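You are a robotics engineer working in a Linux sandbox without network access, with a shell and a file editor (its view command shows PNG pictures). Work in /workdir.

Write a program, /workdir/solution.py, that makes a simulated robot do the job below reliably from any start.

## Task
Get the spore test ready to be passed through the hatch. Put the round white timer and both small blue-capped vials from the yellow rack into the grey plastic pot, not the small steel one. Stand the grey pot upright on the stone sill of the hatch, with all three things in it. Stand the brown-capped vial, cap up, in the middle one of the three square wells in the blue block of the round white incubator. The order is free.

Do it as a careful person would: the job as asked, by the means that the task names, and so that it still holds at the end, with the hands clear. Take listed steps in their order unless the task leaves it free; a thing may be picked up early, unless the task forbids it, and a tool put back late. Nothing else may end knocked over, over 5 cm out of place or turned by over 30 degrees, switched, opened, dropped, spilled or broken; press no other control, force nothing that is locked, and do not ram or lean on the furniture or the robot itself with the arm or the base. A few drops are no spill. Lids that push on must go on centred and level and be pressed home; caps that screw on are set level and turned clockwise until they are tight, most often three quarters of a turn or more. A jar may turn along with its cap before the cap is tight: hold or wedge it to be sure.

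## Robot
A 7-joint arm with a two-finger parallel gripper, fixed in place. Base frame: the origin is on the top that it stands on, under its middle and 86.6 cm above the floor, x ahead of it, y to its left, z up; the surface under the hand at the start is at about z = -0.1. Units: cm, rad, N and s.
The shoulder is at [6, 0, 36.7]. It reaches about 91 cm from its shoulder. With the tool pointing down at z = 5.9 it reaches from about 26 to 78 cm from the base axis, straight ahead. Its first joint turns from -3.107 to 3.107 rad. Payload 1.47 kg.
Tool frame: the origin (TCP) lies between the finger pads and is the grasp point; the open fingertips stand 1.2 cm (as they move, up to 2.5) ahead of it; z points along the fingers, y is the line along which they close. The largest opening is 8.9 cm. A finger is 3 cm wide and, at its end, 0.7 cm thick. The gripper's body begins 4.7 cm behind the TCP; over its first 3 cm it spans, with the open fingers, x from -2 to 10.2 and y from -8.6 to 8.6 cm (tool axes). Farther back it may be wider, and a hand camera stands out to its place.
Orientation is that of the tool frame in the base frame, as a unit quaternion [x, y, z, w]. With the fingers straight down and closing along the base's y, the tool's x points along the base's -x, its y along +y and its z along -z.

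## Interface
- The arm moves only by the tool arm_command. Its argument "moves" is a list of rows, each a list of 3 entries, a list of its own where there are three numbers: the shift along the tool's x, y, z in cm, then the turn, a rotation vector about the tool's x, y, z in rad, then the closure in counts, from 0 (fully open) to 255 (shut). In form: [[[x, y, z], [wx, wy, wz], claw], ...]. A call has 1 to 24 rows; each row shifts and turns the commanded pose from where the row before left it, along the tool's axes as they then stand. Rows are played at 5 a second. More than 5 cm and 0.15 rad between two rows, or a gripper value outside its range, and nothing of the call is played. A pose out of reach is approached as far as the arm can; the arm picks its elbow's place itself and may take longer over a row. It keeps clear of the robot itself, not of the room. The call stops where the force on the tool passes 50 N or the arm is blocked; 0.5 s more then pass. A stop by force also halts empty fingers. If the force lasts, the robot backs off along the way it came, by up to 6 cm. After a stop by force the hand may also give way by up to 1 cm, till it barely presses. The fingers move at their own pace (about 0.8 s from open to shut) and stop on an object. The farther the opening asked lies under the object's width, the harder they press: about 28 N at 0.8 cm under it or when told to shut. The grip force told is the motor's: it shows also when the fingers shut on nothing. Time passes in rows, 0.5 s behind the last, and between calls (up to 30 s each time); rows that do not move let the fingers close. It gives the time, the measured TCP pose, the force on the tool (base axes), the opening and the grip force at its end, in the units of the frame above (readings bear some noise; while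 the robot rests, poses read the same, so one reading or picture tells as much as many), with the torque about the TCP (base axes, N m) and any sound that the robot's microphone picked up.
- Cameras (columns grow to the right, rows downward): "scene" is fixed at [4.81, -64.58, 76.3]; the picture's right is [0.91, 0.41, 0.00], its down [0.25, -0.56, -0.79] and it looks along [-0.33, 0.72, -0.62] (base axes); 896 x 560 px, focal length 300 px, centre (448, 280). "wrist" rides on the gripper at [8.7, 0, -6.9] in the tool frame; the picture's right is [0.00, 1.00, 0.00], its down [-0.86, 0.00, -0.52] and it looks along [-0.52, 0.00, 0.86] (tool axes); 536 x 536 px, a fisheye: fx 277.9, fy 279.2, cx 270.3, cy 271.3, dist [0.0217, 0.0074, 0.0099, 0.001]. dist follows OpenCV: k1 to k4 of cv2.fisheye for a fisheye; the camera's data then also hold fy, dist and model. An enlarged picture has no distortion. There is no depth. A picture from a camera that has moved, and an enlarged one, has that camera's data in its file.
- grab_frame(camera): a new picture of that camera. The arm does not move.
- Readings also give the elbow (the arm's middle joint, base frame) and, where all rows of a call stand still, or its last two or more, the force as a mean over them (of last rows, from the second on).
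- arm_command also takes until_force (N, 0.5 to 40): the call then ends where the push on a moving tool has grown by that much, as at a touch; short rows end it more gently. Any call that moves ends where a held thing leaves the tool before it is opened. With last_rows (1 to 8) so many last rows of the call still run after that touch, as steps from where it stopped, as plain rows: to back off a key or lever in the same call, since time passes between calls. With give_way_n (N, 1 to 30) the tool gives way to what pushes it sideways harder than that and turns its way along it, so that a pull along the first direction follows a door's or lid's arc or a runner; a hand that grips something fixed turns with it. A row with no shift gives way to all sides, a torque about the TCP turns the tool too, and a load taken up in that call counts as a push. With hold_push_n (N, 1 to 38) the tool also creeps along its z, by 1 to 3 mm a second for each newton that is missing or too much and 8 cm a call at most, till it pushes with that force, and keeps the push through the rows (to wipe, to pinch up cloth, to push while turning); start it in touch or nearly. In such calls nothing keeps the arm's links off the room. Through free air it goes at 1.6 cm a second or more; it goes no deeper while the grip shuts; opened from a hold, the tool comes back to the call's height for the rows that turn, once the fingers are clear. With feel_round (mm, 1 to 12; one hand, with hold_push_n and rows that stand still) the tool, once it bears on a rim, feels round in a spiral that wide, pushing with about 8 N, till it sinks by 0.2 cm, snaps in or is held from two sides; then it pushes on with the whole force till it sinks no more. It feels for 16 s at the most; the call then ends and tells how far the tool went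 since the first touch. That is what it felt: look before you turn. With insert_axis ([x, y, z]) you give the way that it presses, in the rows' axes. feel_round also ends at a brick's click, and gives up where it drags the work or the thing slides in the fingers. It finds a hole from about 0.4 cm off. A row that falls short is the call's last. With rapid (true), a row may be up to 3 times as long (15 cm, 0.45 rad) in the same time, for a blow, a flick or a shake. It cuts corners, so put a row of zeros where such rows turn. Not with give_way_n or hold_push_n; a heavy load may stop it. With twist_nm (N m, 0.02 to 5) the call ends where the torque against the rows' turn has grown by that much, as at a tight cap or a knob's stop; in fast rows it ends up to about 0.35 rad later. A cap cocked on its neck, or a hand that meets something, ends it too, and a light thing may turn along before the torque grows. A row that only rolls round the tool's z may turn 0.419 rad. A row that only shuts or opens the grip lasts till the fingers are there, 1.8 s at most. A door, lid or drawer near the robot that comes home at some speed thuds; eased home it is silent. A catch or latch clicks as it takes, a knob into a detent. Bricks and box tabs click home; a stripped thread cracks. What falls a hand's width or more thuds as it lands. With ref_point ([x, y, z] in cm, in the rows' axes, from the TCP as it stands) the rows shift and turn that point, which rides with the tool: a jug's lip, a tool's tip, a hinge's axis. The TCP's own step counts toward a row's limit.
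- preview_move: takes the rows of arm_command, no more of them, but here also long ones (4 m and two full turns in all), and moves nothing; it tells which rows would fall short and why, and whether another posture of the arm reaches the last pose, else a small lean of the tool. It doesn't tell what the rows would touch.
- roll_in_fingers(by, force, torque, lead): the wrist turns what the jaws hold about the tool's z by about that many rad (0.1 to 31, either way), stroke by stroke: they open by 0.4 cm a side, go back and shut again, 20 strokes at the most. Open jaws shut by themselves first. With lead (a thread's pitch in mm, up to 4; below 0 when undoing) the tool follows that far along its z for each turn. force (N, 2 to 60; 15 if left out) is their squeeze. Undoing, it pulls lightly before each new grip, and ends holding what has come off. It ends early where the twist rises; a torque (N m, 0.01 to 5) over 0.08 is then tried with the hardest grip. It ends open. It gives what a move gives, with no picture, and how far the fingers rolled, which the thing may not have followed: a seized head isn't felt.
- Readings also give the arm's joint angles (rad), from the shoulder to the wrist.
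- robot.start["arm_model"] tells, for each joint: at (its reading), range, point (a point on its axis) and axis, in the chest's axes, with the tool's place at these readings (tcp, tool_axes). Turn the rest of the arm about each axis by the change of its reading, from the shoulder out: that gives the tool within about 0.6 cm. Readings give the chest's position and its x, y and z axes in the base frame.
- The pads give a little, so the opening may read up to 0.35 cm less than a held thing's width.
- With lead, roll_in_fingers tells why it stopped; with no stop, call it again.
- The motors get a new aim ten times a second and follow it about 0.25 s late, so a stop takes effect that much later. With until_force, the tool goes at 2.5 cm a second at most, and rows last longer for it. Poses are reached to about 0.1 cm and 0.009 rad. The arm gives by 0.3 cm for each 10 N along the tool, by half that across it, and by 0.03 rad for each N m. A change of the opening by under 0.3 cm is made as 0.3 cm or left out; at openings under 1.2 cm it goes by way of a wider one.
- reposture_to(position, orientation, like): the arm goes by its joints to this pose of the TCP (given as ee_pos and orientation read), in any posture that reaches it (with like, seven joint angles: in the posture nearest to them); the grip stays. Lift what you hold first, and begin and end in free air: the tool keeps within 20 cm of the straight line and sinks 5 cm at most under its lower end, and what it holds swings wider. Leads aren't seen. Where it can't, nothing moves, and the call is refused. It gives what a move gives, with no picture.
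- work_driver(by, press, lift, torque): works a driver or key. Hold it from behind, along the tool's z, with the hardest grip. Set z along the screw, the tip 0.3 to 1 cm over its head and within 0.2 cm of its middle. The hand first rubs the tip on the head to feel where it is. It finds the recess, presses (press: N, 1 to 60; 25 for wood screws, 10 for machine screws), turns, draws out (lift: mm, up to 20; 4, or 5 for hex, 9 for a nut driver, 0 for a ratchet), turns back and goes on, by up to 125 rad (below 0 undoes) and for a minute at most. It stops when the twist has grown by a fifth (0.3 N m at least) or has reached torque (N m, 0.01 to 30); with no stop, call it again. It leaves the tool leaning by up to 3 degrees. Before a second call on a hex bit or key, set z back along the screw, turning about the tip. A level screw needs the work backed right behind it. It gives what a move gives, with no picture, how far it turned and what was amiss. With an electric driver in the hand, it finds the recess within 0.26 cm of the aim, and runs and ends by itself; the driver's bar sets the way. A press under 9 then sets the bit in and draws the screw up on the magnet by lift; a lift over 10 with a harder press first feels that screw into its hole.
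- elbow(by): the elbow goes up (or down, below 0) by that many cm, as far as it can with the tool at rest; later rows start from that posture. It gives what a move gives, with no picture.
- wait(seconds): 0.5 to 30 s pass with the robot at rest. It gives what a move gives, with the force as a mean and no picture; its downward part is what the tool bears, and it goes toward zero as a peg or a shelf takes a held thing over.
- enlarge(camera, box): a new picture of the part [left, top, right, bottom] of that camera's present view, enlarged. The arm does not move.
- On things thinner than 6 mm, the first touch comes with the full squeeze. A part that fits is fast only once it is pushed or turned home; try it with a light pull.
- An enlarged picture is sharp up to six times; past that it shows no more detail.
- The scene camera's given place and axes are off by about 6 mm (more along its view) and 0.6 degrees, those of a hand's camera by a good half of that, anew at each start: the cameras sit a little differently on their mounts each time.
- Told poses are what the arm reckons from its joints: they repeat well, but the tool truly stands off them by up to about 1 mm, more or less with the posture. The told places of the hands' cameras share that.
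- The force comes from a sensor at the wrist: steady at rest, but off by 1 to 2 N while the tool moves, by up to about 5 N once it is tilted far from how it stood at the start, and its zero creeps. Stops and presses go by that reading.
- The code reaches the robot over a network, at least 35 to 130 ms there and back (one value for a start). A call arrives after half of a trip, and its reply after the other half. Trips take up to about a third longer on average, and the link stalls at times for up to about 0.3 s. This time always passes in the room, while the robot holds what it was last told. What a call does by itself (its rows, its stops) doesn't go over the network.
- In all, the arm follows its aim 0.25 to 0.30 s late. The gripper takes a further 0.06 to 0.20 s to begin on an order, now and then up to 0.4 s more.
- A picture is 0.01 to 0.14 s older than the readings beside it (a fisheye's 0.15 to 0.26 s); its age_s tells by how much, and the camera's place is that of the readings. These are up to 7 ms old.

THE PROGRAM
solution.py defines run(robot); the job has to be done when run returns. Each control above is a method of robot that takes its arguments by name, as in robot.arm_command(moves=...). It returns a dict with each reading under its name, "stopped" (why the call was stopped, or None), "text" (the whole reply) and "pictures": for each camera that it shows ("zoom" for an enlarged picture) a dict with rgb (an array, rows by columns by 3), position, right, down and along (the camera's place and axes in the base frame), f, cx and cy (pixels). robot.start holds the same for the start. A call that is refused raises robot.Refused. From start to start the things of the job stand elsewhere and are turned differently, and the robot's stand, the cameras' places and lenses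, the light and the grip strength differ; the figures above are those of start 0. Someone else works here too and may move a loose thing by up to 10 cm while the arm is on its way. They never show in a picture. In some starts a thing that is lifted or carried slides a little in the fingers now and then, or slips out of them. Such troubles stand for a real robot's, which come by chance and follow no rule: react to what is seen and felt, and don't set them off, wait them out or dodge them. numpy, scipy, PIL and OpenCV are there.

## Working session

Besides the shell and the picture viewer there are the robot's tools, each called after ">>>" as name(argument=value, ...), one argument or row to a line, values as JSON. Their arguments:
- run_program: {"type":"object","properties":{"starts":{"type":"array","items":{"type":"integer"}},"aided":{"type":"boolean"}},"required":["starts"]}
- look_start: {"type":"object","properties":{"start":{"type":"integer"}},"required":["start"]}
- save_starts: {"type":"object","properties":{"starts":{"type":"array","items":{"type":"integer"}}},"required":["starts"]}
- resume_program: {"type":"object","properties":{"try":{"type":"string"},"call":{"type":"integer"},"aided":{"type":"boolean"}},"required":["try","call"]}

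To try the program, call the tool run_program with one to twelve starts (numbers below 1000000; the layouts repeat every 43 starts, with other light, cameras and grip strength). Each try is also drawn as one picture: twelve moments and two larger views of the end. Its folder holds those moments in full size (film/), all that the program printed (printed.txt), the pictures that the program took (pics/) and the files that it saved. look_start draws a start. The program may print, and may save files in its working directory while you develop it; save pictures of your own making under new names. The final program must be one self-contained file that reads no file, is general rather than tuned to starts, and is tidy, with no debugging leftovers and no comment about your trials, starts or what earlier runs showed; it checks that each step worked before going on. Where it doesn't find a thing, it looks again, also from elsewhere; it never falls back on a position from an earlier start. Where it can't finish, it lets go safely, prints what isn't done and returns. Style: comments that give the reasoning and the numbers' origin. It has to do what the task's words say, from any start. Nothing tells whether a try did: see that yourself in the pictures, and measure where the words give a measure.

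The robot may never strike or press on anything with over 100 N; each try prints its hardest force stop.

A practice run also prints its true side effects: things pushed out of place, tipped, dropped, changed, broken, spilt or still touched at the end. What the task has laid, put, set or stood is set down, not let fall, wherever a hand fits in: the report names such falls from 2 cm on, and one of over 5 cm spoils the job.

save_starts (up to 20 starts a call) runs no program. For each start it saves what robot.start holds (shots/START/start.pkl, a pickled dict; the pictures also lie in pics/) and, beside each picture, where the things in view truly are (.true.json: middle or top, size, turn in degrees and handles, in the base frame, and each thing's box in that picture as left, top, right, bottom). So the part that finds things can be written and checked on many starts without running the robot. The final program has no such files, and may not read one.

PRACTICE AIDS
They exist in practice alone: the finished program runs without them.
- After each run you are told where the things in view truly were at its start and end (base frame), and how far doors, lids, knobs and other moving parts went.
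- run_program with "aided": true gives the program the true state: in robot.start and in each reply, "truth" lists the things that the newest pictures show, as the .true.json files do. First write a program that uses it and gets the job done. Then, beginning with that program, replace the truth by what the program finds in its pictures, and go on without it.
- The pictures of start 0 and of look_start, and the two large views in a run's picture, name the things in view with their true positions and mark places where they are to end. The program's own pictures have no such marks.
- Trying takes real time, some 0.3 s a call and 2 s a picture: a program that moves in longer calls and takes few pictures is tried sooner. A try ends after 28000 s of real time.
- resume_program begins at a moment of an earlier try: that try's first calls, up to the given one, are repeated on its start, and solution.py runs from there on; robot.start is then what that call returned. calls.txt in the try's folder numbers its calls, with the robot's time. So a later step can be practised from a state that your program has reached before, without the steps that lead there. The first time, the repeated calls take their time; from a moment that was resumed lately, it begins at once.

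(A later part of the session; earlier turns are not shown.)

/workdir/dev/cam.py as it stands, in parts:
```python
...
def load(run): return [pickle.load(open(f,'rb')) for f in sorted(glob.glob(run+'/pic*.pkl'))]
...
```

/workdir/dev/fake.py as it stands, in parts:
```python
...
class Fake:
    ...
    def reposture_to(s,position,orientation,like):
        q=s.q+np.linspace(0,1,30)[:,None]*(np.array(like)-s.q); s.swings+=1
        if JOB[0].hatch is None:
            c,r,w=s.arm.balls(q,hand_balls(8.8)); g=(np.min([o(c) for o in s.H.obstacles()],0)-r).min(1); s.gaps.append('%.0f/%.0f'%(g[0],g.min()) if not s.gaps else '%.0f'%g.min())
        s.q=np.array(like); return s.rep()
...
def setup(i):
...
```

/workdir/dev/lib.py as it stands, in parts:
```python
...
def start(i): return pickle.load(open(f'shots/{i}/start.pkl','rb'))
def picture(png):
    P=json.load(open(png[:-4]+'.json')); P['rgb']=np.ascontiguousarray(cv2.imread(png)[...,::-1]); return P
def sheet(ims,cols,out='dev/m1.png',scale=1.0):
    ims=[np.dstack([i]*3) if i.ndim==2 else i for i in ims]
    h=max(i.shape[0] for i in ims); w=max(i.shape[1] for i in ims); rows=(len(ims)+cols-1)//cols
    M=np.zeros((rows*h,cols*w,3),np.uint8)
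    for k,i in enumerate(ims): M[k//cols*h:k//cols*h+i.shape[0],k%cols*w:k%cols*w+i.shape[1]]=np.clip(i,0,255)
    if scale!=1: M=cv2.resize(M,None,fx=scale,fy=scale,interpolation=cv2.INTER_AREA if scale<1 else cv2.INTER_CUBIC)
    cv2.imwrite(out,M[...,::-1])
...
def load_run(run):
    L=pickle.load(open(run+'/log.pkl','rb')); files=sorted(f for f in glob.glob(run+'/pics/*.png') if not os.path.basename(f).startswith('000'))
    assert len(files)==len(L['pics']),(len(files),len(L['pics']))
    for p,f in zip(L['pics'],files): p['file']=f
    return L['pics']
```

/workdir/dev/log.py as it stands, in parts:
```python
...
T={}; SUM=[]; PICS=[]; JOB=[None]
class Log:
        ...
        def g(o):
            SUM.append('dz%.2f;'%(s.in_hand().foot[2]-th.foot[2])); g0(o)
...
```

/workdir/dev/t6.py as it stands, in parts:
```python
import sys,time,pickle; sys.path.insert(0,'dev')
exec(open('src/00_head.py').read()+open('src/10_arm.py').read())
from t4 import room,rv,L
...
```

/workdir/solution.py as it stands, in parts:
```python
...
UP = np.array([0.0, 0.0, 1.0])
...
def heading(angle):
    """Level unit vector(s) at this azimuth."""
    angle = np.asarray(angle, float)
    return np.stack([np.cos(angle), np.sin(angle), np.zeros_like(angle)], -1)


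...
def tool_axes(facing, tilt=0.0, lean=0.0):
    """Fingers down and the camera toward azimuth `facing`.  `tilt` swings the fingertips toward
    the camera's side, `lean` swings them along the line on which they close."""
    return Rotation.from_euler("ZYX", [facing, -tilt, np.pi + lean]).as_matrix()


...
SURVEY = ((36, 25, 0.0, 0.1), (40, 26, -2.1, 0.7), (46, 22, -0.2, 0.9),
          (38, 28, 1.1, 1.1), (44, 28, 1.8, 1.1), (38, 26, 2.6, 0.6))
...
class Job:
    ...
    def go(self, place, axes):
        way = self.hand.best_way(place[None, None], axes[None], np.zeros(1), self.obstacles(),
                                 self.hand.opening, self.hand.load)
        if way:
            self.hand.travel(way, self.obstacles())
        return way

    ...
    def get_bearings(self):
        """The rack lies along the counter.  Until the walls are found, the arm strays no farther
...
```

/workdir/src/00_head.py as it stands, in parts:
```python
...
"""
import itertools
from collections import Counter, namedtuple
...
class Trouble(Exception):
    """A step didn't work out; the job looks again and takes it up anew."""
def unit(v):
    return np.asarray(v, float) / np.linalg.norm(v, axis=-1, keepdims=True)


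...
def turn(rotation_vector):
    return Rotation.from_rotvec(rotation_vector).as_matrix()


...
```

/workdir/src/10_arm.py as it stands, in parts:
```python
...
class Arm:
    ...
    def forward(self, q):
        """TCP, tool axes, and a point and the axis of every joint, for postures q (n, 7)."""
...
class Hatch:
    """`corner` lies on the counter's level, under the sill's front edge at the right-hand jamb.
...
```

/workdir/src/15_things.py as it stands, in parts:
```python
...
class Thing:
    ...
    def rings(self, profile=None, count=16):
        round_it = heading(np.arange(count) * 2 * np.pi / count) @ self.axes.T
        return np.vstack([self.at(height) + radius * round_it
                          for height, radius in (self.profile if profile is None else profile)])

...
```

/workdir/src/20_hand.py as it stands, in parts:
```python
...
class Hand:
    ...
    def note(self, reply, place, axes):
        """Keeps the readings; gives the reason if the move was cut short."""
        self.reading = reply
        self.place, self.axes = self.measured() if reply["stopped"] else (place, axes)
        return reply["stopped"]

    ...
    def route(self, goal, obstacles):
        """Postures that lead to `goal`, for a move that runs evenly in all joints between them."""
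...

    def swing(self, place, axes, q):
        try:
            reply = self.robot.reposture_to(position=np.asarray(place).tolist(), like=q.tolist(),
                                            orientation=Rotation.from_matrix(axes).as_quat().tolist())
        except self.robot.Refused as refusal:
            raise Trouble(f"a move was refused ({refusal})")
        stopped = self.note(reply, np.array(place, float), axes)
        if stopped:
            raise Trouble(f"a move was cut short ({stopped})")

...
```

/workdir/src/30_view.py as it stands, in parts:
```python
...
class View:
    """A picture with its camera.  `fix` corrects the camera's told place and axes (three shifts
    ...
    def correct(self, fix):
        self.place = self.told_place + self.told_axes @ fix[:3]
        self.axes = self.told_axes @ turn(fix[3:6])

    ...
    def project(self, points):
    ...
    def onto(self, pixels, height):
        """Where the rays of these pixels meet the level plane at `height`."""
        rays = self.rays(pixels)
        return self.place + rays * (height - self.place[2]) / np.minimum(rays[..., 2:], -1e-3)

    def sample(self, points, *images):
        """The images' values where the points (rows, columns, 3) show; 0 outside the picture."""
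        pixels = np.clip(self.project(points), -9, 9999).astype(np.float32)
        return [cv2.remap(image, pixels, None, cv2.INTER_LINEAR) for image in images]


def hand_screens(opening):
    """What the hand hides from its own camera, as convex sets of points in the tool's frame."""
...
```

View /workdir/dev/m1.png

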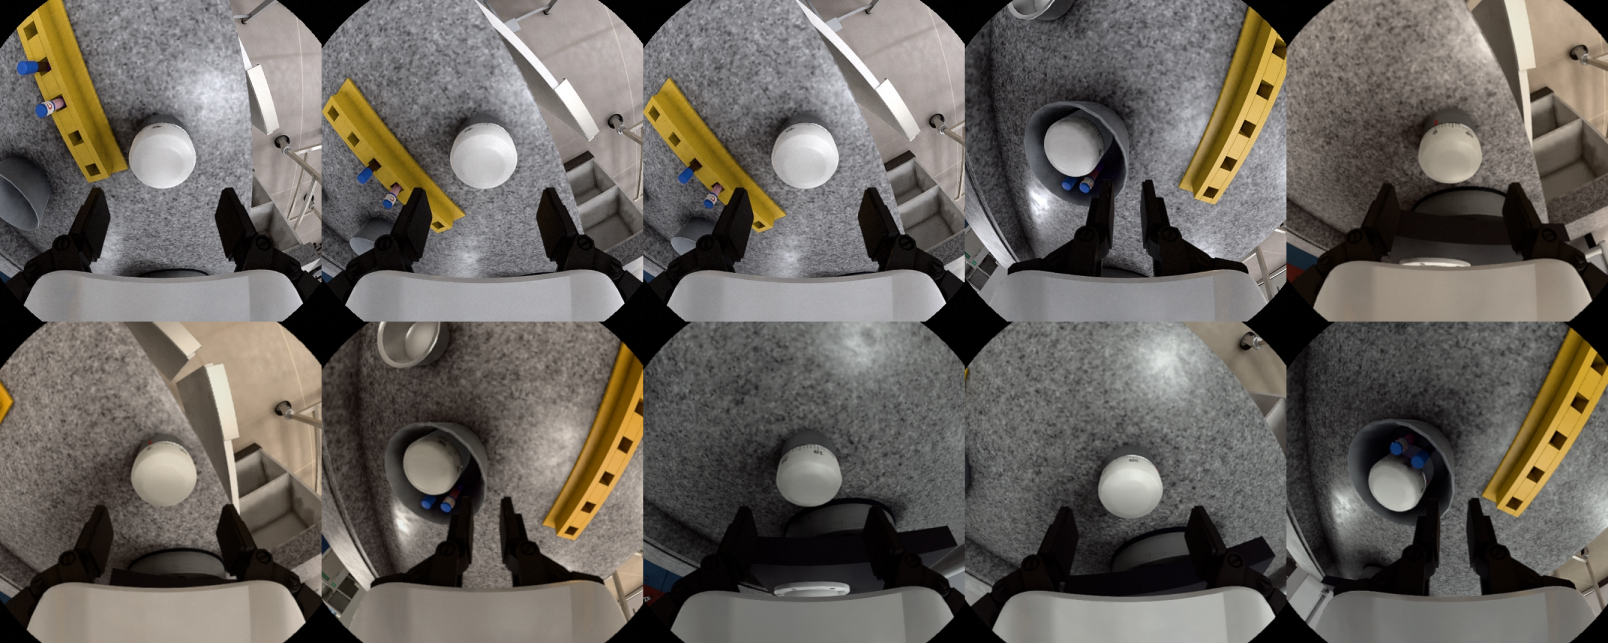

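```bash
cd /workdir; cat src/*.py > solution.py; cat >> solution.py <<'E'

def run(robot):
    np.set_printoptions(precision=2,suppress=True,linewidth=200)
    import pickle
    st=pickle.load(open('/workdir/shots/22/start.pkl','rb')) if 0 else None
    print(robot.start.keys()); print(robot.start['joint angles'],robot.start['ee_pos'])
E
OMP_NUM_THREADS=1 python - <<'E'
exec(open('/workdir/dev/fake.py').read().split("if __name__")[0])
for i in (22,16,10,11,13,18):
    R,J=setup(i); J.get_bearings(); h=J.hand; print(i,J.bearing)
    for reach,height,facing,tilt in SURVEY:
        w=J.go(h.arm.shoulder*[1,1,0]+reach*heading(J.bearing)+height*UP,tool_axes(J.bearing+facing,tilt)); print('  ',w.posture)
print(h.arm.range)
E
```

```text
22 -1.0455622886854856
   [-1.05 -0.33  0.    2.64 -0.    0.73  0.  ]
   [-0.77  0.23 -0.01  2.01 -0.47  1.46  2.56]
   [-0.8   0.2  -0.01  2.81  0.48 -0.78 -0.07]
   [-1.58 -0.12 -0.01  2.59  1.21  1.25 -2.43]
   [-1.49  0.44  0.02  1.85  0.79  1.68 -2.49]
   [-1.19  0.23  0.    1.97  0.22  1.51 -2.82]
16 0.026124454611761928
   [ 0.03 -0.33 -0.    2.64  0.    0.73 -0.  ]
   [ 0.3   0.23 -0.01  2.01 -0.47  1.46  2.56]
   [ 0.27  0.2  -0.01  2.81  0.48 -0.78 -0.07]
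   [-0.51 -0.12 -0.01  2.59  1.21  1.25 -2.43]
   [-0.42  0.44  0.02  1.85  0.79  1.68 -2.49]
   [-0.12  0.23  0.    1.97  0.22  1.51 -2.82]
10 -0.7812190806042563
   [-0.78 -0.33 -0.    2.64 -0.    0.73 -0.  ]
   [-0.5   0.23 -0.01  2.01 -0.47  1.46  2.56]
   [-0.54  0.2  -0.01  2.81  0.48 -0.78 -0.07]
   [-1.32 -0.12 -0.01  2.59  1.21  1.25 -2.43]
   [-1.22  0.44  0.02  1.85  0.79  1.68 -2.49]
   [-0.93  0.23  0.    1.97  0.22  1.51 -2.82]
11 -0.9449684083737393
   [-0.94 -0.33  0.    2.64 -0.    0.73 -0.  ]
   [-0.67  0.23 -0.01  2.01 -0.47  1.46  2.56]
   [-0.7   0.2  -0.01  2.81  0.48 -0.78 -0.07]
   [-1.48 -0.12 -0.01  2.59  1.21  1.25 -2.43]
   [-1.39  0.44  0.02  1.85  0.79  1.68 -2.49]
   [-1.09  0.23  0.    1.97  0.22  1.51 -2.82]
13 -0.0336075626394561
   [-0.03 -0.33  0.    2.64  0.    0.73  0.  ]
   [ 0.24  0.23 -0.01  2.01 -0.47  1.46  2.56]
   [ 0.21  0.2  -0.01  2.81  0.48 -0.78 -0.07]
   [-0.57 -0.12 -0.01  2.59  1.21  1.25 -2.43]
   [-0.48  0.44  0.02  1.85  0.79  1.68 -2.49]
   [-0.18  0.23  0.    1.97  0.22  1.51 -2.82]
18 0.0024953863780728717
   [ 0.   -0.33  0.    2.64  0.    0.73  0.  ]
   [ 0.28  0.23 -0.01  2.01 -0.47  1.46  2.56]
   [ 0.25  0.2  -0.01  2.81  0.48 -0.78 -0.07]
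   [-0.53 -0.12 -0.01  2.59  1.21  1.25 -2.43]
   [-0.44  0.44  0.02  1.85  0.79  1.68 -2.49]
   [-0.14  0.23  0.    1.97  0.22  1.51 -2.82]
[[-3.05  3.05]
 [-2.02  2.06]
 [-3.05  3.05]
 [-0.05  3.16]
 [-3.05  3.05]
 [-1.66  3.11]
 [-3.05  3.05]]
```

```bash
cd /workdir; OMP_NUM_THREADS=1 python - <<'E'
exec(open('/workdir/dev/fake.py').read().split("if __name__")[0])
R,J=setup(22); J.get_bearings(); h=J.hand
for reach,height,facing,tilt in SURVEY:
    q0=h.posture
    w=J.go(h.arm.shoulder*[1,1,0]+reach*heading(J.bearing)+height*UP,tool_axes(J.bearing+facing,tilt))
    t=np.linspace(0,1,30)[:,None]; p=h.arm.forward(q0+t*(w.posture-q0))[0]
    d=unit(p[-1]-p[0]); off=(p-p[0])-np.outer((p-p[0])@d,d)
    print('dev %.1f  %.1f sink %.1f'%(np.linalg.norm(off,axis=1).max(),np.linalg.norm(p-(p[0]+t*(p[-1]-p[0])),axis=1).max(),min(p[0,2],p[-1,2])-p[:,2].min()))
E
grep -n "reposture" runs/013_start10/calls.txt | head -8; head -12 runs/013_start10/calls.txt
```

```text
dev 2.6  2.7 sink 0.0
dev 1.0  1.3 sink 0.4
dev 13.0  14.7 sink 6.7
dev 13.7  14.0 sink 8.1
dev 1.4  1.6 sink 0.0
dev 1.1  1.5 sink 0.1
2:2 4.0 s reposture_to
5:5 8.9 s reposture_to
8:8 13.9 s reposture_to
11:11 18.5 s reposture_to
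14:14 21.4 s reposture_to
17:17 24.1 s reposture_to
20:20 28.9 s reposture_to
23:23 31.8 s reposture_to
1 0.8 s arm_command
2 4.0 s reposture_to
3 5.1 s wait
4 5.2 s grab_frame
5 8.9 s reposture_to
6 9.9 s wait
7 10.0 s grab_frame
8 13.9 s reposture_to
9 14.9 s wait
10 15.0 s grab_frame
11 18.5 s reposture_to
12 19.5 s wait
```

```bash
cd /workdir; python - <<'E'
s=open('src/20_hand.py').read()
a=s.index("    def swing(self")
s=s[:a]+'''    def swing(self, q, pose=None, splits=3):
        """Evenly in all joints to the posture q, in which the tool has `pose`.  The robot only
        keeps to that way while the tool sinks by under 5 cm and strays by under 20, so a leg that
        comes near those limits, or is refused, is taken in halves."""
        shares = np.linspace(0, 1, 21)[:, None]
        postures = self.posture + shares * (q - self.posture)
        path, tools, _, _ = self.arm.forward(postures)
        place, axes = pose or (path[-1], tools[-1])
        stray = np.linalg.norm(path - path[0] - shares * (path[-1] - path[0]), axis=1).max()
        reply = None
        if not splits or (stray < 15 and path[:, 2].min() > path[[0, -1], 2].min() - 3.5):
            with contextlib.suppress(self.robot.Refused):
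                reply = self.robot.reposture_to(position=place.tolist(), like=q.tolist(),
                                                orientation=Rotation.from_matrix(axes).as_quat().tolist())
        if reply is None and splits:
            self.swing(postures[10], None, splits - 1)
            self.swing(q, pose, splits - 1)
        elif reply is None or self.note(reply, place, axes):
            raise Trouble(f"a move didn't get there ({reply['stopped'] if reply else 'refused'})")

    def travel(self, way, obstacles):
        """To the first stop of `way`."""
        for via in self.route(way.posture, obstacles)[:-1]:
            self.swing(via)
        self.swing(way.posture, (way.stops[0], way.axes))
'''
open('src/20_hand.py','w').write(s)
s=open('src/00_head.py').read()
s=s.replace("import itertools","import contextlib\nimport itertools")
open('src/00_head.py','w').write(s)
E
OMP_NUM_THREADS=1 python - <<'E'
exec(open('dev/lib.py').read())
L=load_run('runs/013_start42'); M=load_run('runs/013_start18')
sheet([picture(p['file'])['rgb'] for p in L[:6]+M[-10:-4]],4,scale=0.8)
E
```

```text
(no output)
```

View /workdir/dev/m1.png

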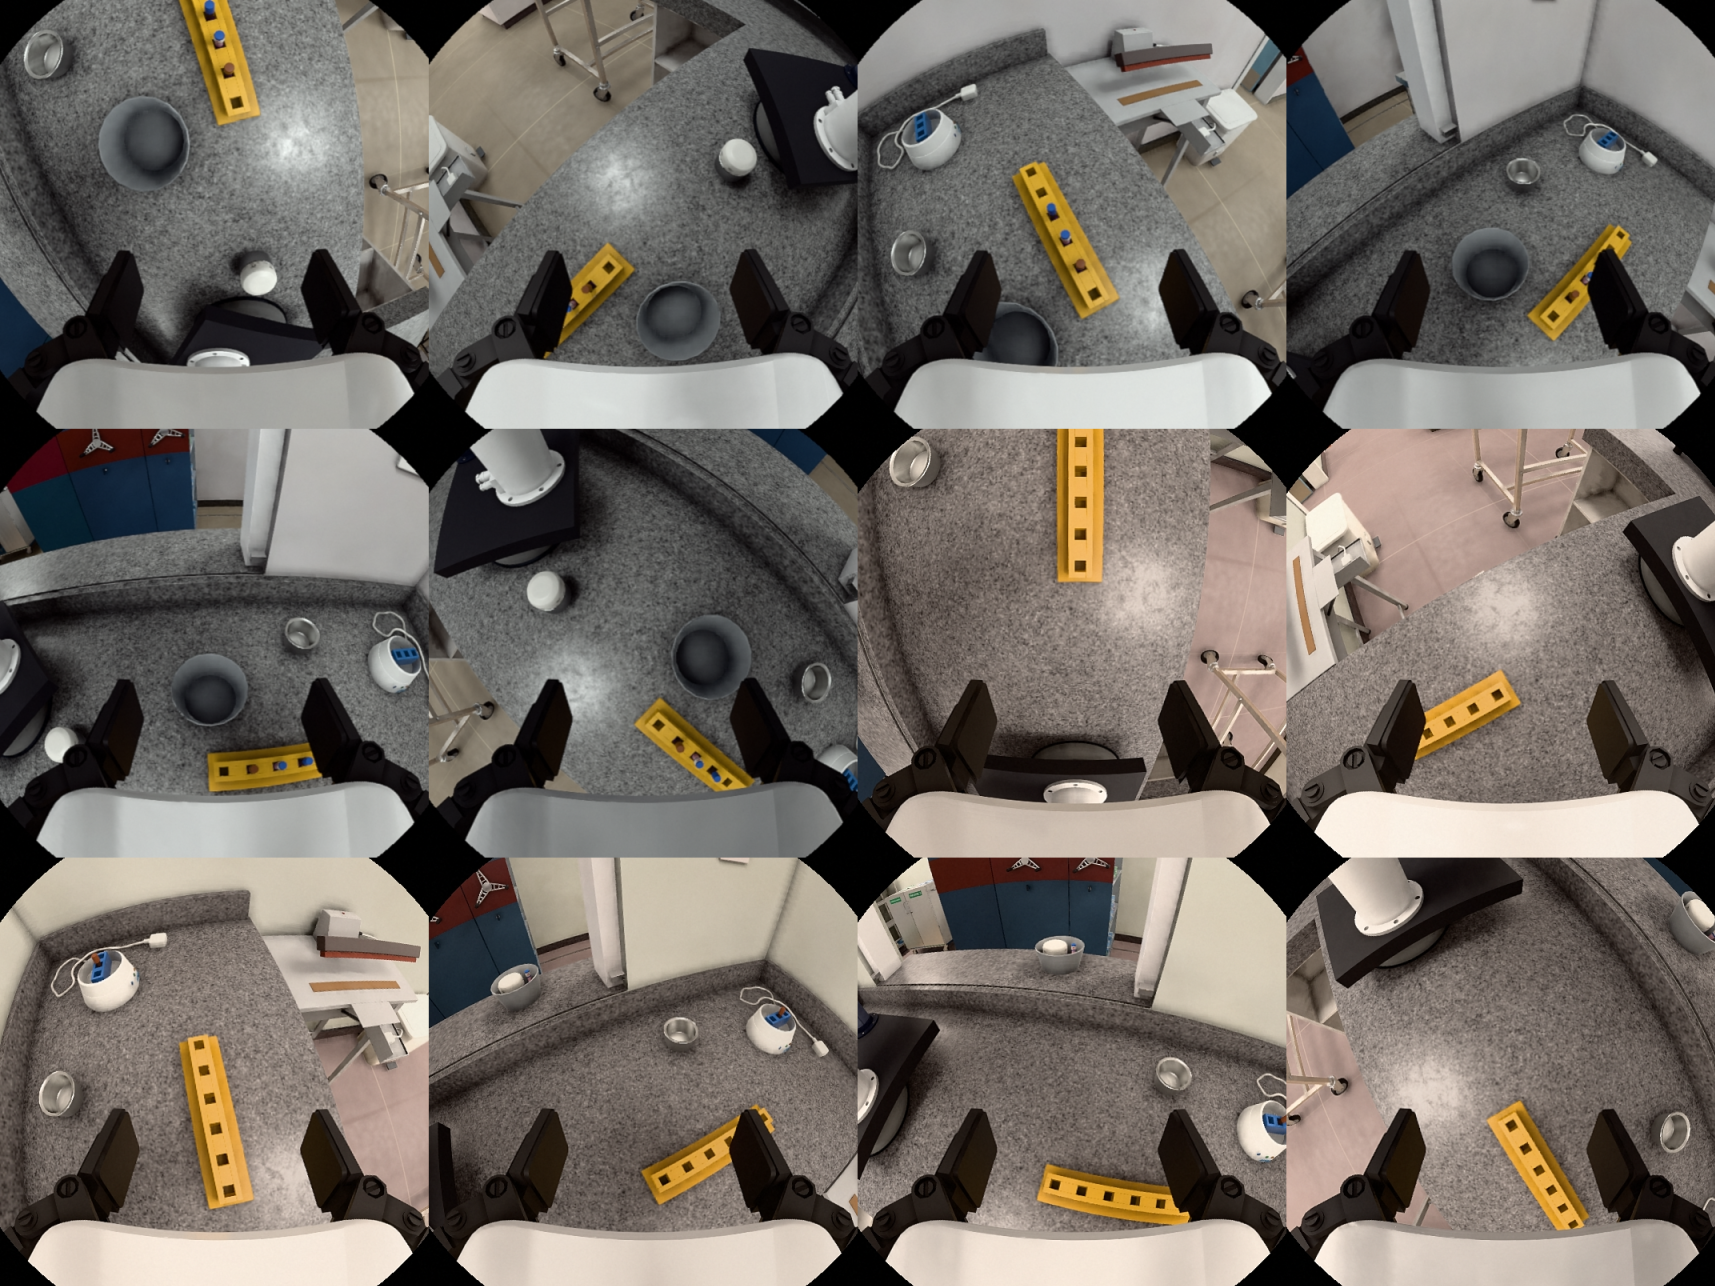

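```bash
cd /workdir; cat > src/35_room.py <<'E'


# ---------------------------------------------------------------------------- finding the room

def level_grid(low, high, step, height):
    x, y = np.meshgrid(np.arange(low[0], high[0], step), np.arange(low[1], high[1], step))
    return np.dstack([x, y, np.full_like(x, height)])


def blur(image, sigma):
    return cv2.GaussianBlur(image, (0, 0), sigma)


def stone_matches(views, counter):
    """Spots of the counter's speckle that two views share, as rows of (view, view, pixel, pixel).
    Laid onto the counter, the views differ only by small shifts."""
    step, half, reach = 0.1, 20, 14                     # patches of 4 cm, sought within 1.4 cm
    middle = np.mean([view.place for view in views], 0)
    grid = level_grid(middle - 36, middle + 36, step, counter)
    plans = []
    for view in views:
        shade, clear = view.sample(grid, view.shade, view.clear)
        steep = unit(view.place - grid)[..., 2] > 0.55
        usable = cv2.erode(np.uint8(steep & (clear > 0.9)), np.ones((2 * half + 1,) * 2), borderValue=0)
        plans.append((np.clip(blur(shade, 1) - blur(shade, 4), -0.12, 0.12), usable))

    def patch(image, row, column, size):
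        return image[row - size:row + size + 1, column - size:column + size + 1]

    def vertex(before, at, after):
        return (before - after) / (2 * (before - 2 * at + after) - 1e-9)

    found, spots = [], range(half + reach, len(grid) - half - reach - 1, 35)
    for (a, (plan_a, usable_a)), (b, (plan_b, usable_b)) in itertools.combinations(enumerate(plans), 2):
        for row, column in itertools.product(spots, spots):
            if usable_a[row, column] and usable_b[row, column]:
                match = cv2.matchTemplate(patch(plan_b, row, column, half + reach),
                                          patch(plan_a, row, column, half), cv2.TM_CCOEFF_NORMED)
                _, best, _, (x, y) = cv2.minMaxLoc(match)
                if best > 0.55 and 0 < x < 2 * reach and 0 < y < 2 * reach:
                    shift = np.array([x - reach + vertex(*match[y, x - 1:x + 2]),
                                      y - reach + vertex(*match[y - 1:y + 2, x]), 0])
                    spot = grid[row, column]
                    found.append([a, b, *views[a].project(spot), *views[b].project(spot + step * shift)])
    return np.array(found)


def calibrate(views):
    """The hand camera's true mount (see View.correct) and the counter's height: those for which
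    all views put each speckle in the same place.  Gives None if the views share too few."""
    guess = np.zeros(7)                                 # the robot stands on the counter
    for _ in range(2):
        matches = stone_matches(views, guess[6])
        if len(matches) < 40:
            return None

        def misses(guess):
            spots = np.zeros((2, len(matches), 3))
            for k, view in enumerate(views):
                view.correct(guess)
                for side, pixels in enumerate((matches[:, 2:4], matches[:, 4:6])):
                    its = matches[:, side] == k
                    spots[side, its] = view.onto(pixels[its], guess[6])
            return (spots[0] - spots[1])[:, :2].ravel()

        guess = least_squares(misses, guess, loss="cauchy", f_scale=0.08, x_scale=[1, 1, 1, 0.02, 0.02, 0.02, 1]).x
        misses(guess)
    return guess[:6], guess[6]
E
cat >> dev/lib.py <<'E'
RUNS=sorted(glob.glob('runs/01[1-9]_*')+glob.glob('runs/0[2-9]?_*')+glob.glob('runs/1??_*'))
def mkview(p,fix=np.zeros(6),held=True):
    place,axes=p['pose']; sc=[place+s@axes.T for s in hand_screens(p['opening'])]
    if p['held'] and held:
        K={'timer':Timer,'grey pot':Pot}.get(p['held'][0],BlueVial); sc.append(K(place+axes@p['held'][1],axes@p['held'][2]).rings())
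    return View(picture(p['file']),fix,sc)
def surveys(L):
    out=[]; last=-9
    for k,p in enumerate(L):
        if p['stack'][1]=='survey':
            if k!=last+1: out.append([])
            out[-1].append(k); last=k
    return out
def cal(run):
    f=run+'/cal.pkl'
    if not os.path.exists(f):
        L=load_run(run); pickle.dump(calibrate([mkview(L[k]) for k in surveys(L)[0]]),open(f,'wb'))
    return pickle.load(open(f,'rb'))
def true_hatch(T,z):
    s=np.array(T['hatch sill']['top']); a=np.radians(T['hatch sill']['yaw']); s[2]=z
    return Hatch(s+turn(a*UP)@[42.2,-12.3,0],a)
E
OMP_NUM_THREADS=1 python - <<'E'
exec(open('dev/lib.py').read())
for r in RUNS:
    L=load_run(r); t=time.time(); c=cal(r); t=time.time()-t
    V=[mkview(L[k],c[0]) for k in surveys(L)[0]]; M=stone_matches(V,c[1])
    e=[np.linalg.norm(V[int(m[0])].onto(m[2:4],c[1])-V[int(m[1])].onto(m[4:6],c[1])) for m in M]
    print(r[5:],len(V),len(M),c[0][:3],np.degrees(c[0][3:]),'dz %.2f'%(c[1]-L[2]['truth']['vial rack']['foot_top_z'][0]),np.percentile(e,[50,90]).round(3),'%.1fs'%t)
E
```

```text
011_start0 5 981 [ 0.15  0.04 -0.35] [ 0.15 -0.38 -0.01] dz -0.01 [0.02 0.59] 1.6s
011_start1 5 991 [0.27 0.22 0.1 ] [ 0.13  0.11 -0.02] dz 0.16 [0.02 0.27] 1.6s
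012_start14 5 939 [ 0.11  0.28 -1.01] [-0.16 -0.33 -0.29] dz -0.01 [0.03 0.6 ] 1.7s
012_start19 5 1023 [-0.16  0.13  0.24] [-0.31 -0.43  0.42] dz 0.45 [0.05 0.23] 1.7s
012_start2 5 1067 [0.03 0.08 0.22] [ 0.12 -0.03 -0.56] dz -0.05 [0.03 0.5 ] 1.6s
012_start21 5 964 [0.65 0.07 0.16] [-0.22 -0.24  0.33] dz 0.51 [0.06 0.22] 1.7s
012_start3 5 997 [ 0.5  -0.09 -0.08] [ 0.01 -0.23 -0.01] dz 0.02 [0.02 0.54] 1.5s
012_start31 5 925 [-0.12  0.23 -0.76] [-0.12  0.17 -0.23] dz 0.04 [0.02 0.63] 1.6s
012_start4 5 990 [-0.17  0.05  0.11] [-0.23 -0.12  0.07] dz 0.20 [0.04 0.52] 1.6s
012_start5 5 991 [0.12 0.17 0.04] [ 0.1   0.11 -0.02] dz 0.18 [0.03 0.45] 1.6s
012_start6 5 886 [ 0.33  0.62 -0.11] [-0.27  0.17  0.45] dz 1.48 [0.11 0.45] 1.7s
012_start7 5 1006 [ 0.21  0.02 -0.65] [ 0.02  0.08 -0.21] dz -0.12 [0.02 0.56] 1.7s
012_start8 5 985 [0.05 0.21 0.58] [-0.21  0.28 -0.01] dz -0.05 [0.02 0.58] 1.9s
012_start9 5 1012 [ 0.26  0.15 -0.56] [ 0.17 -0.11  0.01] dz -0.06 [0.02 0.42] 1.9s
013_start10 6 1036 [ 0.16  0.18 -0.23] [-0.29  0.1   0.09] dz 0.08 [0.04 0.8 ] 2.1s
013_start11 6 1105 [ 0.13 -0.18  0.1 ] [-0.05  0.23  0.13] dz 0.12 [0.03 0.43] 1.9s
013_start12 6 980 [0.09 0.27 0.05] [ 0.32  0.13 -0.07] dz 0.11 [0.03 0.63] 1.9s
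013_start13 6 1155 [ 0.01 -0.02  0.22] [-0.03 -0.09  0.05] dz -0.03 [0.03 0.48] 1.9s
013_start15 6 940 [ 0.03  0.71 -0.35] [-0.03 -0.31  0.35] dz 0.10 [0.04 0.59] 1.9s
013_start16 6 1077 [-0.26  0.1   0.26] [ 0.5   0.17 -0.07] dz 0.07 [0.03 0.5 ] 1.9s
013_start17 6 1037 [0.25 0.24 0.29] [-0.55 -0.02 -0.31] dz 0.08 [0.02 0.39] 1.8s
013_start18 6 1028 [-0.03  0.48  0.54] [ 0.27 -0.22 -0.46] dz -0.14 [0.04 0.55] 1.8s
013_start22 3 176 [0.05 0.24 0.1 ] [ 0.03 -0.59  0.21] dz 0.01 [0.02 0.29] 0.6s
013_start26 6 914 [ 0.42  0.28 -0.8 ] [-0.14 -0.4   0.02] dz 0.22 [0.05 0.57] 1.8s
013_start30 6 1140 [ 0.16 -0.34 -0.26] [0.08 0.03 0.25] dz 0.12 [0.04 0.72] 1.9s
013_start42 6 961 [-0.23  0.47  0.11] [-0.13  0.1   0.1 ] dz 0.24 [0.04 0.51] 1.9s
```

```bash
cd /workdir; OMP_NUM_THREADS=1 python - <<'E'
exec(open('dev/lib.py').read())
import matplotlib; matplotlib.use('Agg'); import matplotlib.pyplot as plt
fig,ax=plt.subplots(1,3,figsize=(18,6))
for a,r in zip(ax,['runs/012_start6','runs/012_start21','runs/013_start42']):
    L=load_run(r); c=cal(r); print(r,c[1],L[2]['truth']['vial rack']['foot_top_z'])
    V=[mkview(L[k],c[0]) for k in surveys(L)[0]]; M=stone_matches(V,c[1])
    A=np.array([V[int(m[0])].onto(m[2:4],c[1]) for m in M]); B=np.array([V[int(m[1])].onto(m[4:6],c[1]) for m in M])
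    a.quiver(A[:,0],A[:,1],*(B-A)[:,:2].T,M[:,0]*6+M[:,1],scale=0.15,scale_units='xy',angles='xy',width=0.002,cmap='tab20'); a.set_aspect(1)
plt.tight_layout(); plt.savefig('dev/m1.png',dpi=80)
E
```

```text
Traceback (most recent call last):
  File "<stdin>", line 2, in <module>
ModuleNotFoundError: No module named 'matplotlib'
```

View /workdir/dev/m1.png

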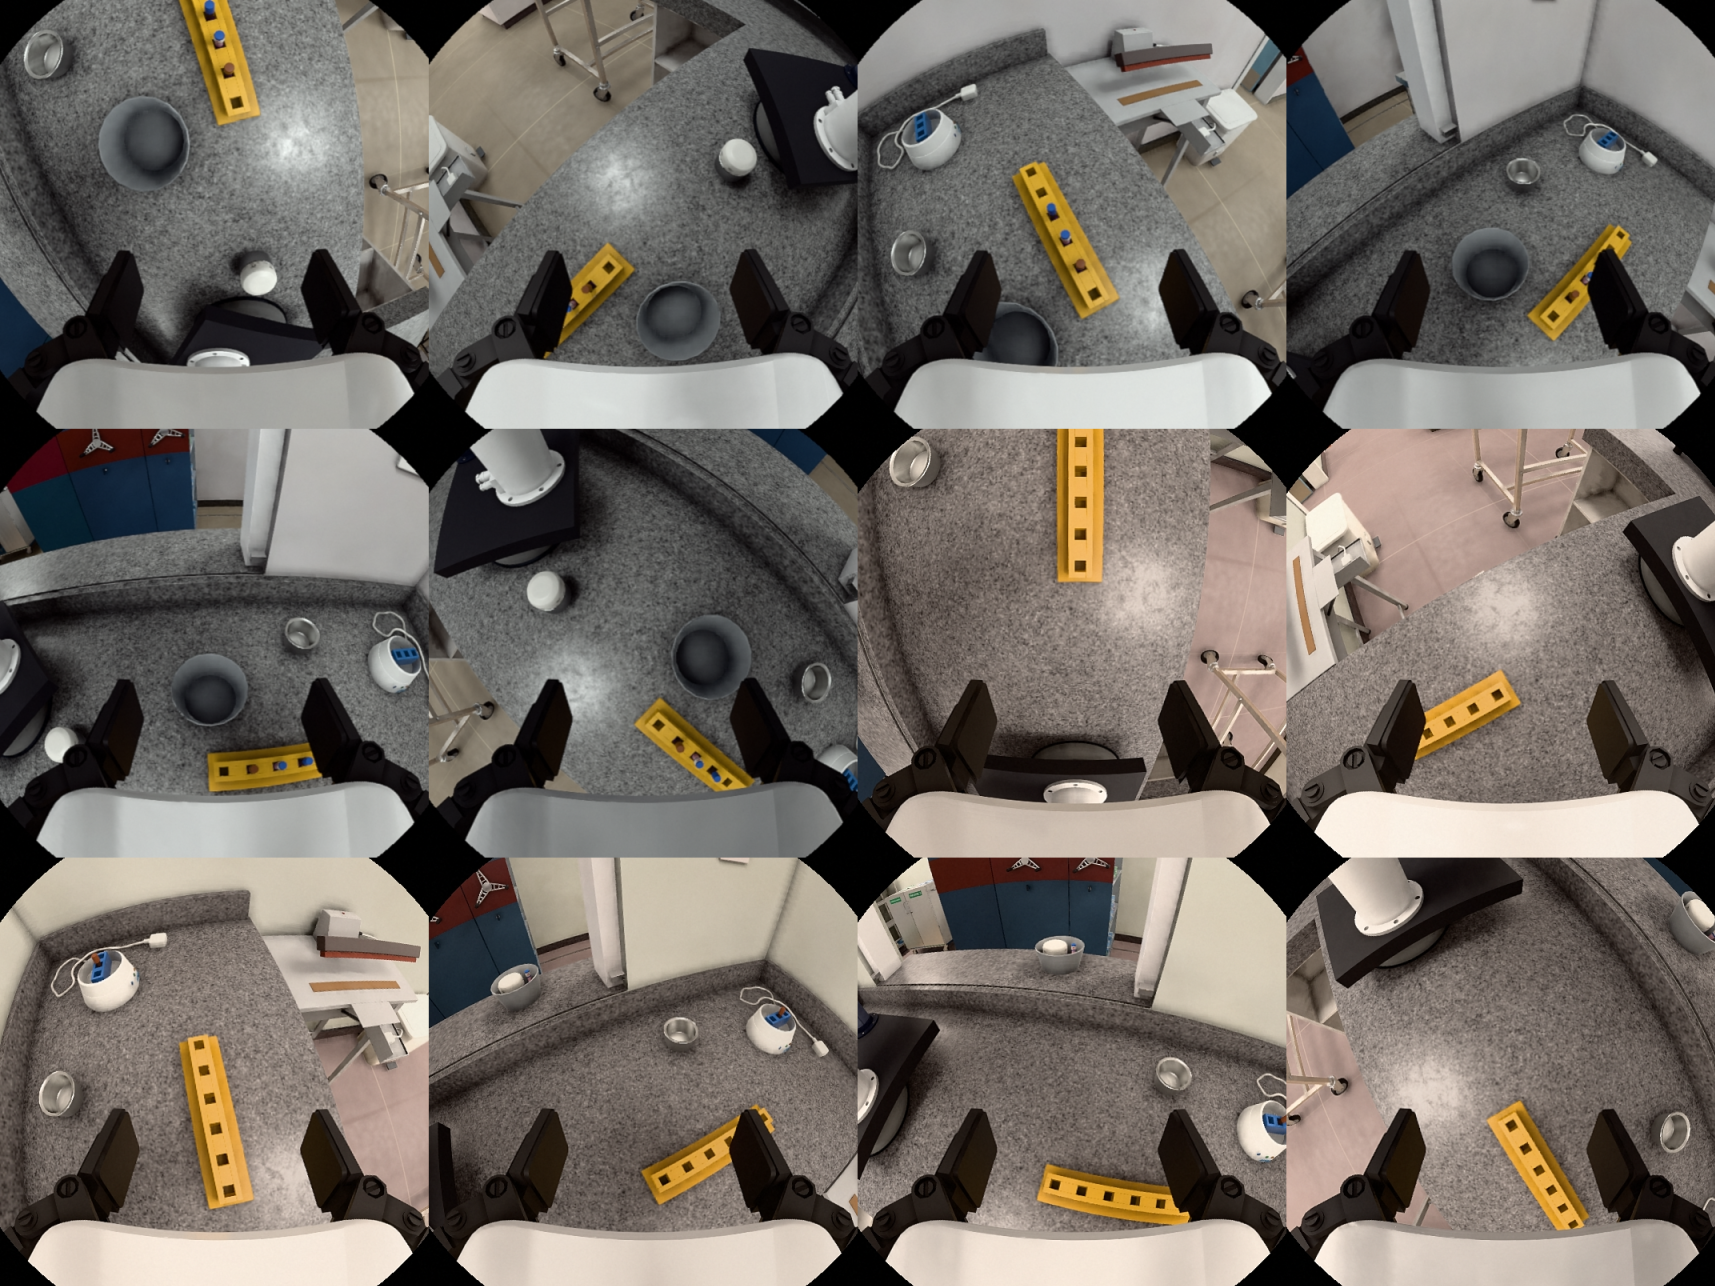

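```bash
cd /workdir; OMP_NUM_THREADS=1 python - <<'E'
exec(open('dev/lib.py').read())
for r in ['runs/012_start6','runs/012_start21','runs/012_start19','runs/013_start42','runs/013_start26']:
    L=load_run(r); c=cal(r); z=L[2]['truth']['vial rack']['foot_top_z'][0]
    V=[mkview(L[k],c[0]) for k in surveys(L)[0]]; M=stone_matches(V,c[1]); P=picture(L[0]['file'])
    print(r,z,{k:P[k] for k in ('f','fy','cx','cy','dist')})
    def misses(g):
        out=np.zeros((len(M),2)); f0=V[0].focal0; c0=V[0].centre0
        for v in V:
            v.correct(g)
            if len(g)>7: v.focal=f0*(1+g[7:9]); v.centre=c0+g[9:11]*300; v.bend=v.bend0+np.r_[0,g[11],0,0,0]
        S=np.zeros((len(M),3))
        for k,v in enumerate(V): S[M[:,0]==k]=v.onto(M[M[:,0]==k,2:4],g[6])
        for k,v in enumerate(V): out[M[:,1]==k]=v.project(S[M[:,1]==k])-M[M[:,1]==k,4:6]
        return out.ravel()
    for v in V: v.focal0=v.focal.copy(); v.centre0=v.centre.copy(); v.bend0=v.bend.copy()
    for n in (7,12):
        R=least_squares(misses,np.zeros(n),loss='cauchy',f_scale=0.5,x_scale=([1,1,1,.02,.02,.02,1]+[.02]*5)[:n])
        print('  ',R.nfev,R.x[:3],np.degrees(R.x[3:6]),'dz %.2f'%(R.x[6]-z),R.x[7:]*100,np.percentile(np.linalg.norm(R.fun.reshape(-1,2),axis=1),[50,75,90]))
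E
```

```text
runs/012_start6 -0.6 {'f': 277.9, 'fy': 279.2, 'cx': 270.3, 'cy': 271.3, 'dist': [0.0217, 0.0074, 0.0099, 0.001]}
   15 [ 0.26  0.64 -0.12] [-0.19  0.27  0.34] dz 1.24 [] [0.68 1.14 3.05]
   18 [ 0.26  0.47 -1.33] [0.08 0.22 0.46] dz 1.42 [ 3.06  3.31 -0.12 -0.92 -0.37] [0.54 0.79 3.09]
runs/012_start21 -0.1 {'f': 277.9, 'fy': 279.2, 'cx': 270.3, 'cy': 271.3, 'dist': [0.0217, 0.0074, 0.0099, 0.001]}
   13 [0.63 0.06 0.14] [-0.21 -0.22  0.29] dz 0.44 [] [0.35 0.54 1.77]
   11 [ 0.63 -0.03 -0.38] [-0.11 -0.19  0.31] dz 0.50 [ 1.36  1.41  0.02 -0.4  -0.26] [0.27 0.42 1.89]
runs/012_start19 -0.9 {'f': 277.9, 'fy': 279.2, 'cx': 270.3, 'cy': 271.3, 'dist': [0.0217, 0.0074, 0.0099, 0.001]}
   13 [-0.18  0.1   0.21] [-0.34 -0.4   0.38] dz 0.42 [] [0.33 0.53 1.46]
   15 [-0.2  -0.01 -0.51] [-0.28 -0.34  0.4 ] dz 0.47 [ 1.86  1.92  0.03 -0.38 -0.34] [0.24 0.36 1.74]
runs/013_start42 -0.7 {'f': 277.9, 'fy': 279.2, 'cx': 270.3, 'cy': 271.3, 'dist': [0.0217, 0.0074, 0.0099, 0.001]}
   11 [-0.23  0.46  0.1 ] [-0.14  0.11  0.09] dz 0.19 [] [0.22 0.49 3.14]
   11 [-0.21  0.45 -0.06] [-0.2   0.24  0.1 ] dz 0.21 [ 0.43  0.47  0.26  0.07 -0.19] [0.19 0.53 3.13]
runs/013_start26 -0.3 {'f': 277.9, 'fy': 279.2, 'cx': 270.3, 'cy': 271.3, 'dist': [0.0217, 0.0074, 0.0099, 0.001]}
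   11 [ 0.42  0.26 -0.8 ] [-0.16 -0.4   0.02] dz 0.19 [] [0.28 0.6  3.54]
   11 [ 0.41  0.25 -0.84] [-0.19 -0.39  0.02] dz 0.21 [ 0.18  0.2  -0.01  0.03 -0.22] [0.27 0.61 3.53]
```

```bash
cd /workdir; OMP_NUM_THREADS=1 python - <<'E'
exec(open('dev/lib.py').read())
for r in ['runs/012_start6','runs/012_start21','runs/012_start19','runs/013_start42','runs/013_start26','runs/013_start11']:
    L=load_run(r); c=cal(r); z=L[2]['truth']['vial rack']['foot_top_z'][0]
    V=[mkview(L[k],c[0]) for k in surveys(L)[0]]; M=stone_matches(V,c[1]); n=len(V)
    def misses(g):
        out=np.zeros((len(M),2))
        for k,v in enumerate(V): v.correct(g[:6]+g[6+6*k:12+6*k])
        S=np.zeros((len(M),3))
        for k,v in enumerate(V): S[M[:,0]==k]=v.onto(M[M[:,0]==k,2:4],z)
        for k,v in enumerate(V): out[M[:,1]==k]=v.project(S[M[:,1]==k])-M[M[:,1]==k,4:6]
        return np.r_[out.ravel(),g[6:]*np.tile([1,1,1,40,40,40],n)*1.0]
    R=least_squares(misses,np.zeros(6+6*n),loss='cauchy',f_scale=0.3,x_scale=[1,1,1,.02,.02,.02]*(n+1))
    print(r,R.x[:3],np.degrees(R.x[3:6]),np.percentile(np.linalg.norm(R.fun[:-6*n].reshape(-1,2),axis=1),[50,75,90]))
    for k,v in enumerate(V): print('    ',v.told_place.round(0),v.axes@R.x[6+6*k:9+6*k],np.degrees(v.axes@R.x[9+6*k:12+6*k]))
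E
cat runs/012_start6/pics/005_wrist.json
```

```text
runs/012_start6 [ 0.21  0.46 -0.11] [-0.15  0.44  0.26] [0.11 0.22 3.11]
     [ 35. -33.  33.] [0.01 0.01 0.03] [-0.19 -0.   -0.  ]
     [ 29. -34.  32.] [-0.   -0.01  0.  ] [-0.22  0.    0.1 ]
     [ 36. -35.  31.] [ 0.02 -0.    0.07] [-0.16  0.02  0.06]
     [ 33. -28.  35.] [-0.04 -0.02 -0.07] [-0.14  0.29 -0.08]
     [ 29. -23.  36.] [ 0.02  0.02 -0.03] [-0.12  0.32 -0.06]
runs/012_start21 [ 0.66 -0.    0.17] [-0.29 -0.2   0.49] [0.09 0.17 1.86]
     [ 36. -32.  33.] [0.02 0.01 0.  ] [-0.01  0.01  0.01]
     [ 30. -33.  32.] [-0.   -0.01 -0.01] [-0.07  0.17  0.08]
     [ 37. -34.  31.] [-0.01 -0.01  0.01] [-0.07  0.15  0.  ]
     [ 34. -27.  35.] [-0.02 -0.01 -0.02] [ 0.05  0.14 -0.07]
     [ 30. -22.  36.] [0.02 0.01 0.02] [ 0.14  0.2  -0.03]
runs/012_start19 [-0.19  0.06  0.24] [-0.4  -0.39  0.63] [0.08 0.14 1.68]
     [ 30. -36.  33.] [0.03 0.02 0.01] [0.04 0.   0.02]
     [ 24. -36.  32.] [-0.02 -0.    0.01] [0.05 0.15 0.08]
     [ 32. -38.  31.] [-0.01 -0.02  0.01] [-0.01  0.13 -0.03]
     [ 29. -31.  35.] [-0.03  0.   -0.02] [ 0.09  0.06 -0.05]
     [ 26. -25.  37.] [ 0.02  0.   -0.  ] [ 0.21  0.08 -0.02]
runs/013_start42 [-0.21  0.44  0.16] [-0.21  0.14  0.23] [0.11 0.42 3.08]
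     [ 23. -40.  33.] [ 0.   -0.01  0.01] [-0.09  0.1   0.01]
     [ 20. -37.  37.] [ 0. -0.  0.] [-0.06  0.28  0.03]
     [ 24. -42.  33.] [-0.04 -0.01  0.01] [-0.12  0.18  0.  ]
     [ 19. -35.  39.] [0.03 0.04 0.02] [-0.08  0.26 -0.05]
     [ 22. -42.  39.] [-0.   -0.01 -0.03] [-0.01  0.2  -0.  ]
     [ 21. -32.  36.] [ 0.   -0.01 -0.01] [0.06 0.26 0.02]
runs/013_start26 [ 0.41  0.23 -0.66] [-0.28 -0.34 -0.09] [0.1  0.37 3.54]
     [ 26. -39.  33.] [-0.08 -0.02  0.03] [-0.35  0.03 -0.02]
     [ 22. -36.  37.] [-0.04  0.06 -0.01] [-0.36  0.19 -0.01]
     [ 27. -41.  33.] [0.14 0.03 0.15] [-0.2   0.28  0.01]
     [ 21. -34.  39.] [ 0.04 -0.   -0.  ] [-0.15  0.26  0.02]
     [ 24. -41.  39.] [-0.04 -0.03 -0.07] [-0.07  0.19  0.01]
     [ 23. -31.  36.] [-0.01 -0.03 -0.05] [-0.09  0.24 -0.01]
runs/013_start11 [ 0.14 -0.2   0.14] [-0.1   0.25  0.07] [0.09 0.27 2.65]
     [ 32. -36.  33.] [-0.02 -0.02  0.02] [-0.24  0.06  0.02]
     [ 27. -33.  37.] [-0.01 -0.    0.02] [-0.27  0.13 -0.01]
     [ 33. -37.  33.] [ 0.02 -0.01  0.02] [-0.16  0.05 -0.  ]
     [ 26. -31.  39.] [-0.    0.02 -0.04] [-0.16  0.09  0.02]
     [ 30. -37.  39.] [-0.01  0.02  0.  ] [-0.16  0.15  0.01]
     [ 28. -28.  36.] [ 0.03 -0.01 -0.02] [-0.14  0.19 -0.01]
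{"position": [34.52, -33.42, 32.58], "right": [-0.7628, -0.6466, -0.0046], "down": [-0.5856, 0.6878, 0.4291], "along": [-0.2743, 0.33, -0.9033], "f": 277.9, "cx": 270.3, "cy": 271.3, "fy": 279.2, "dist": [0.0217, 0.0074, 0.0099, 0.001], "model": "fisheye", "age_s": 0.248}
```

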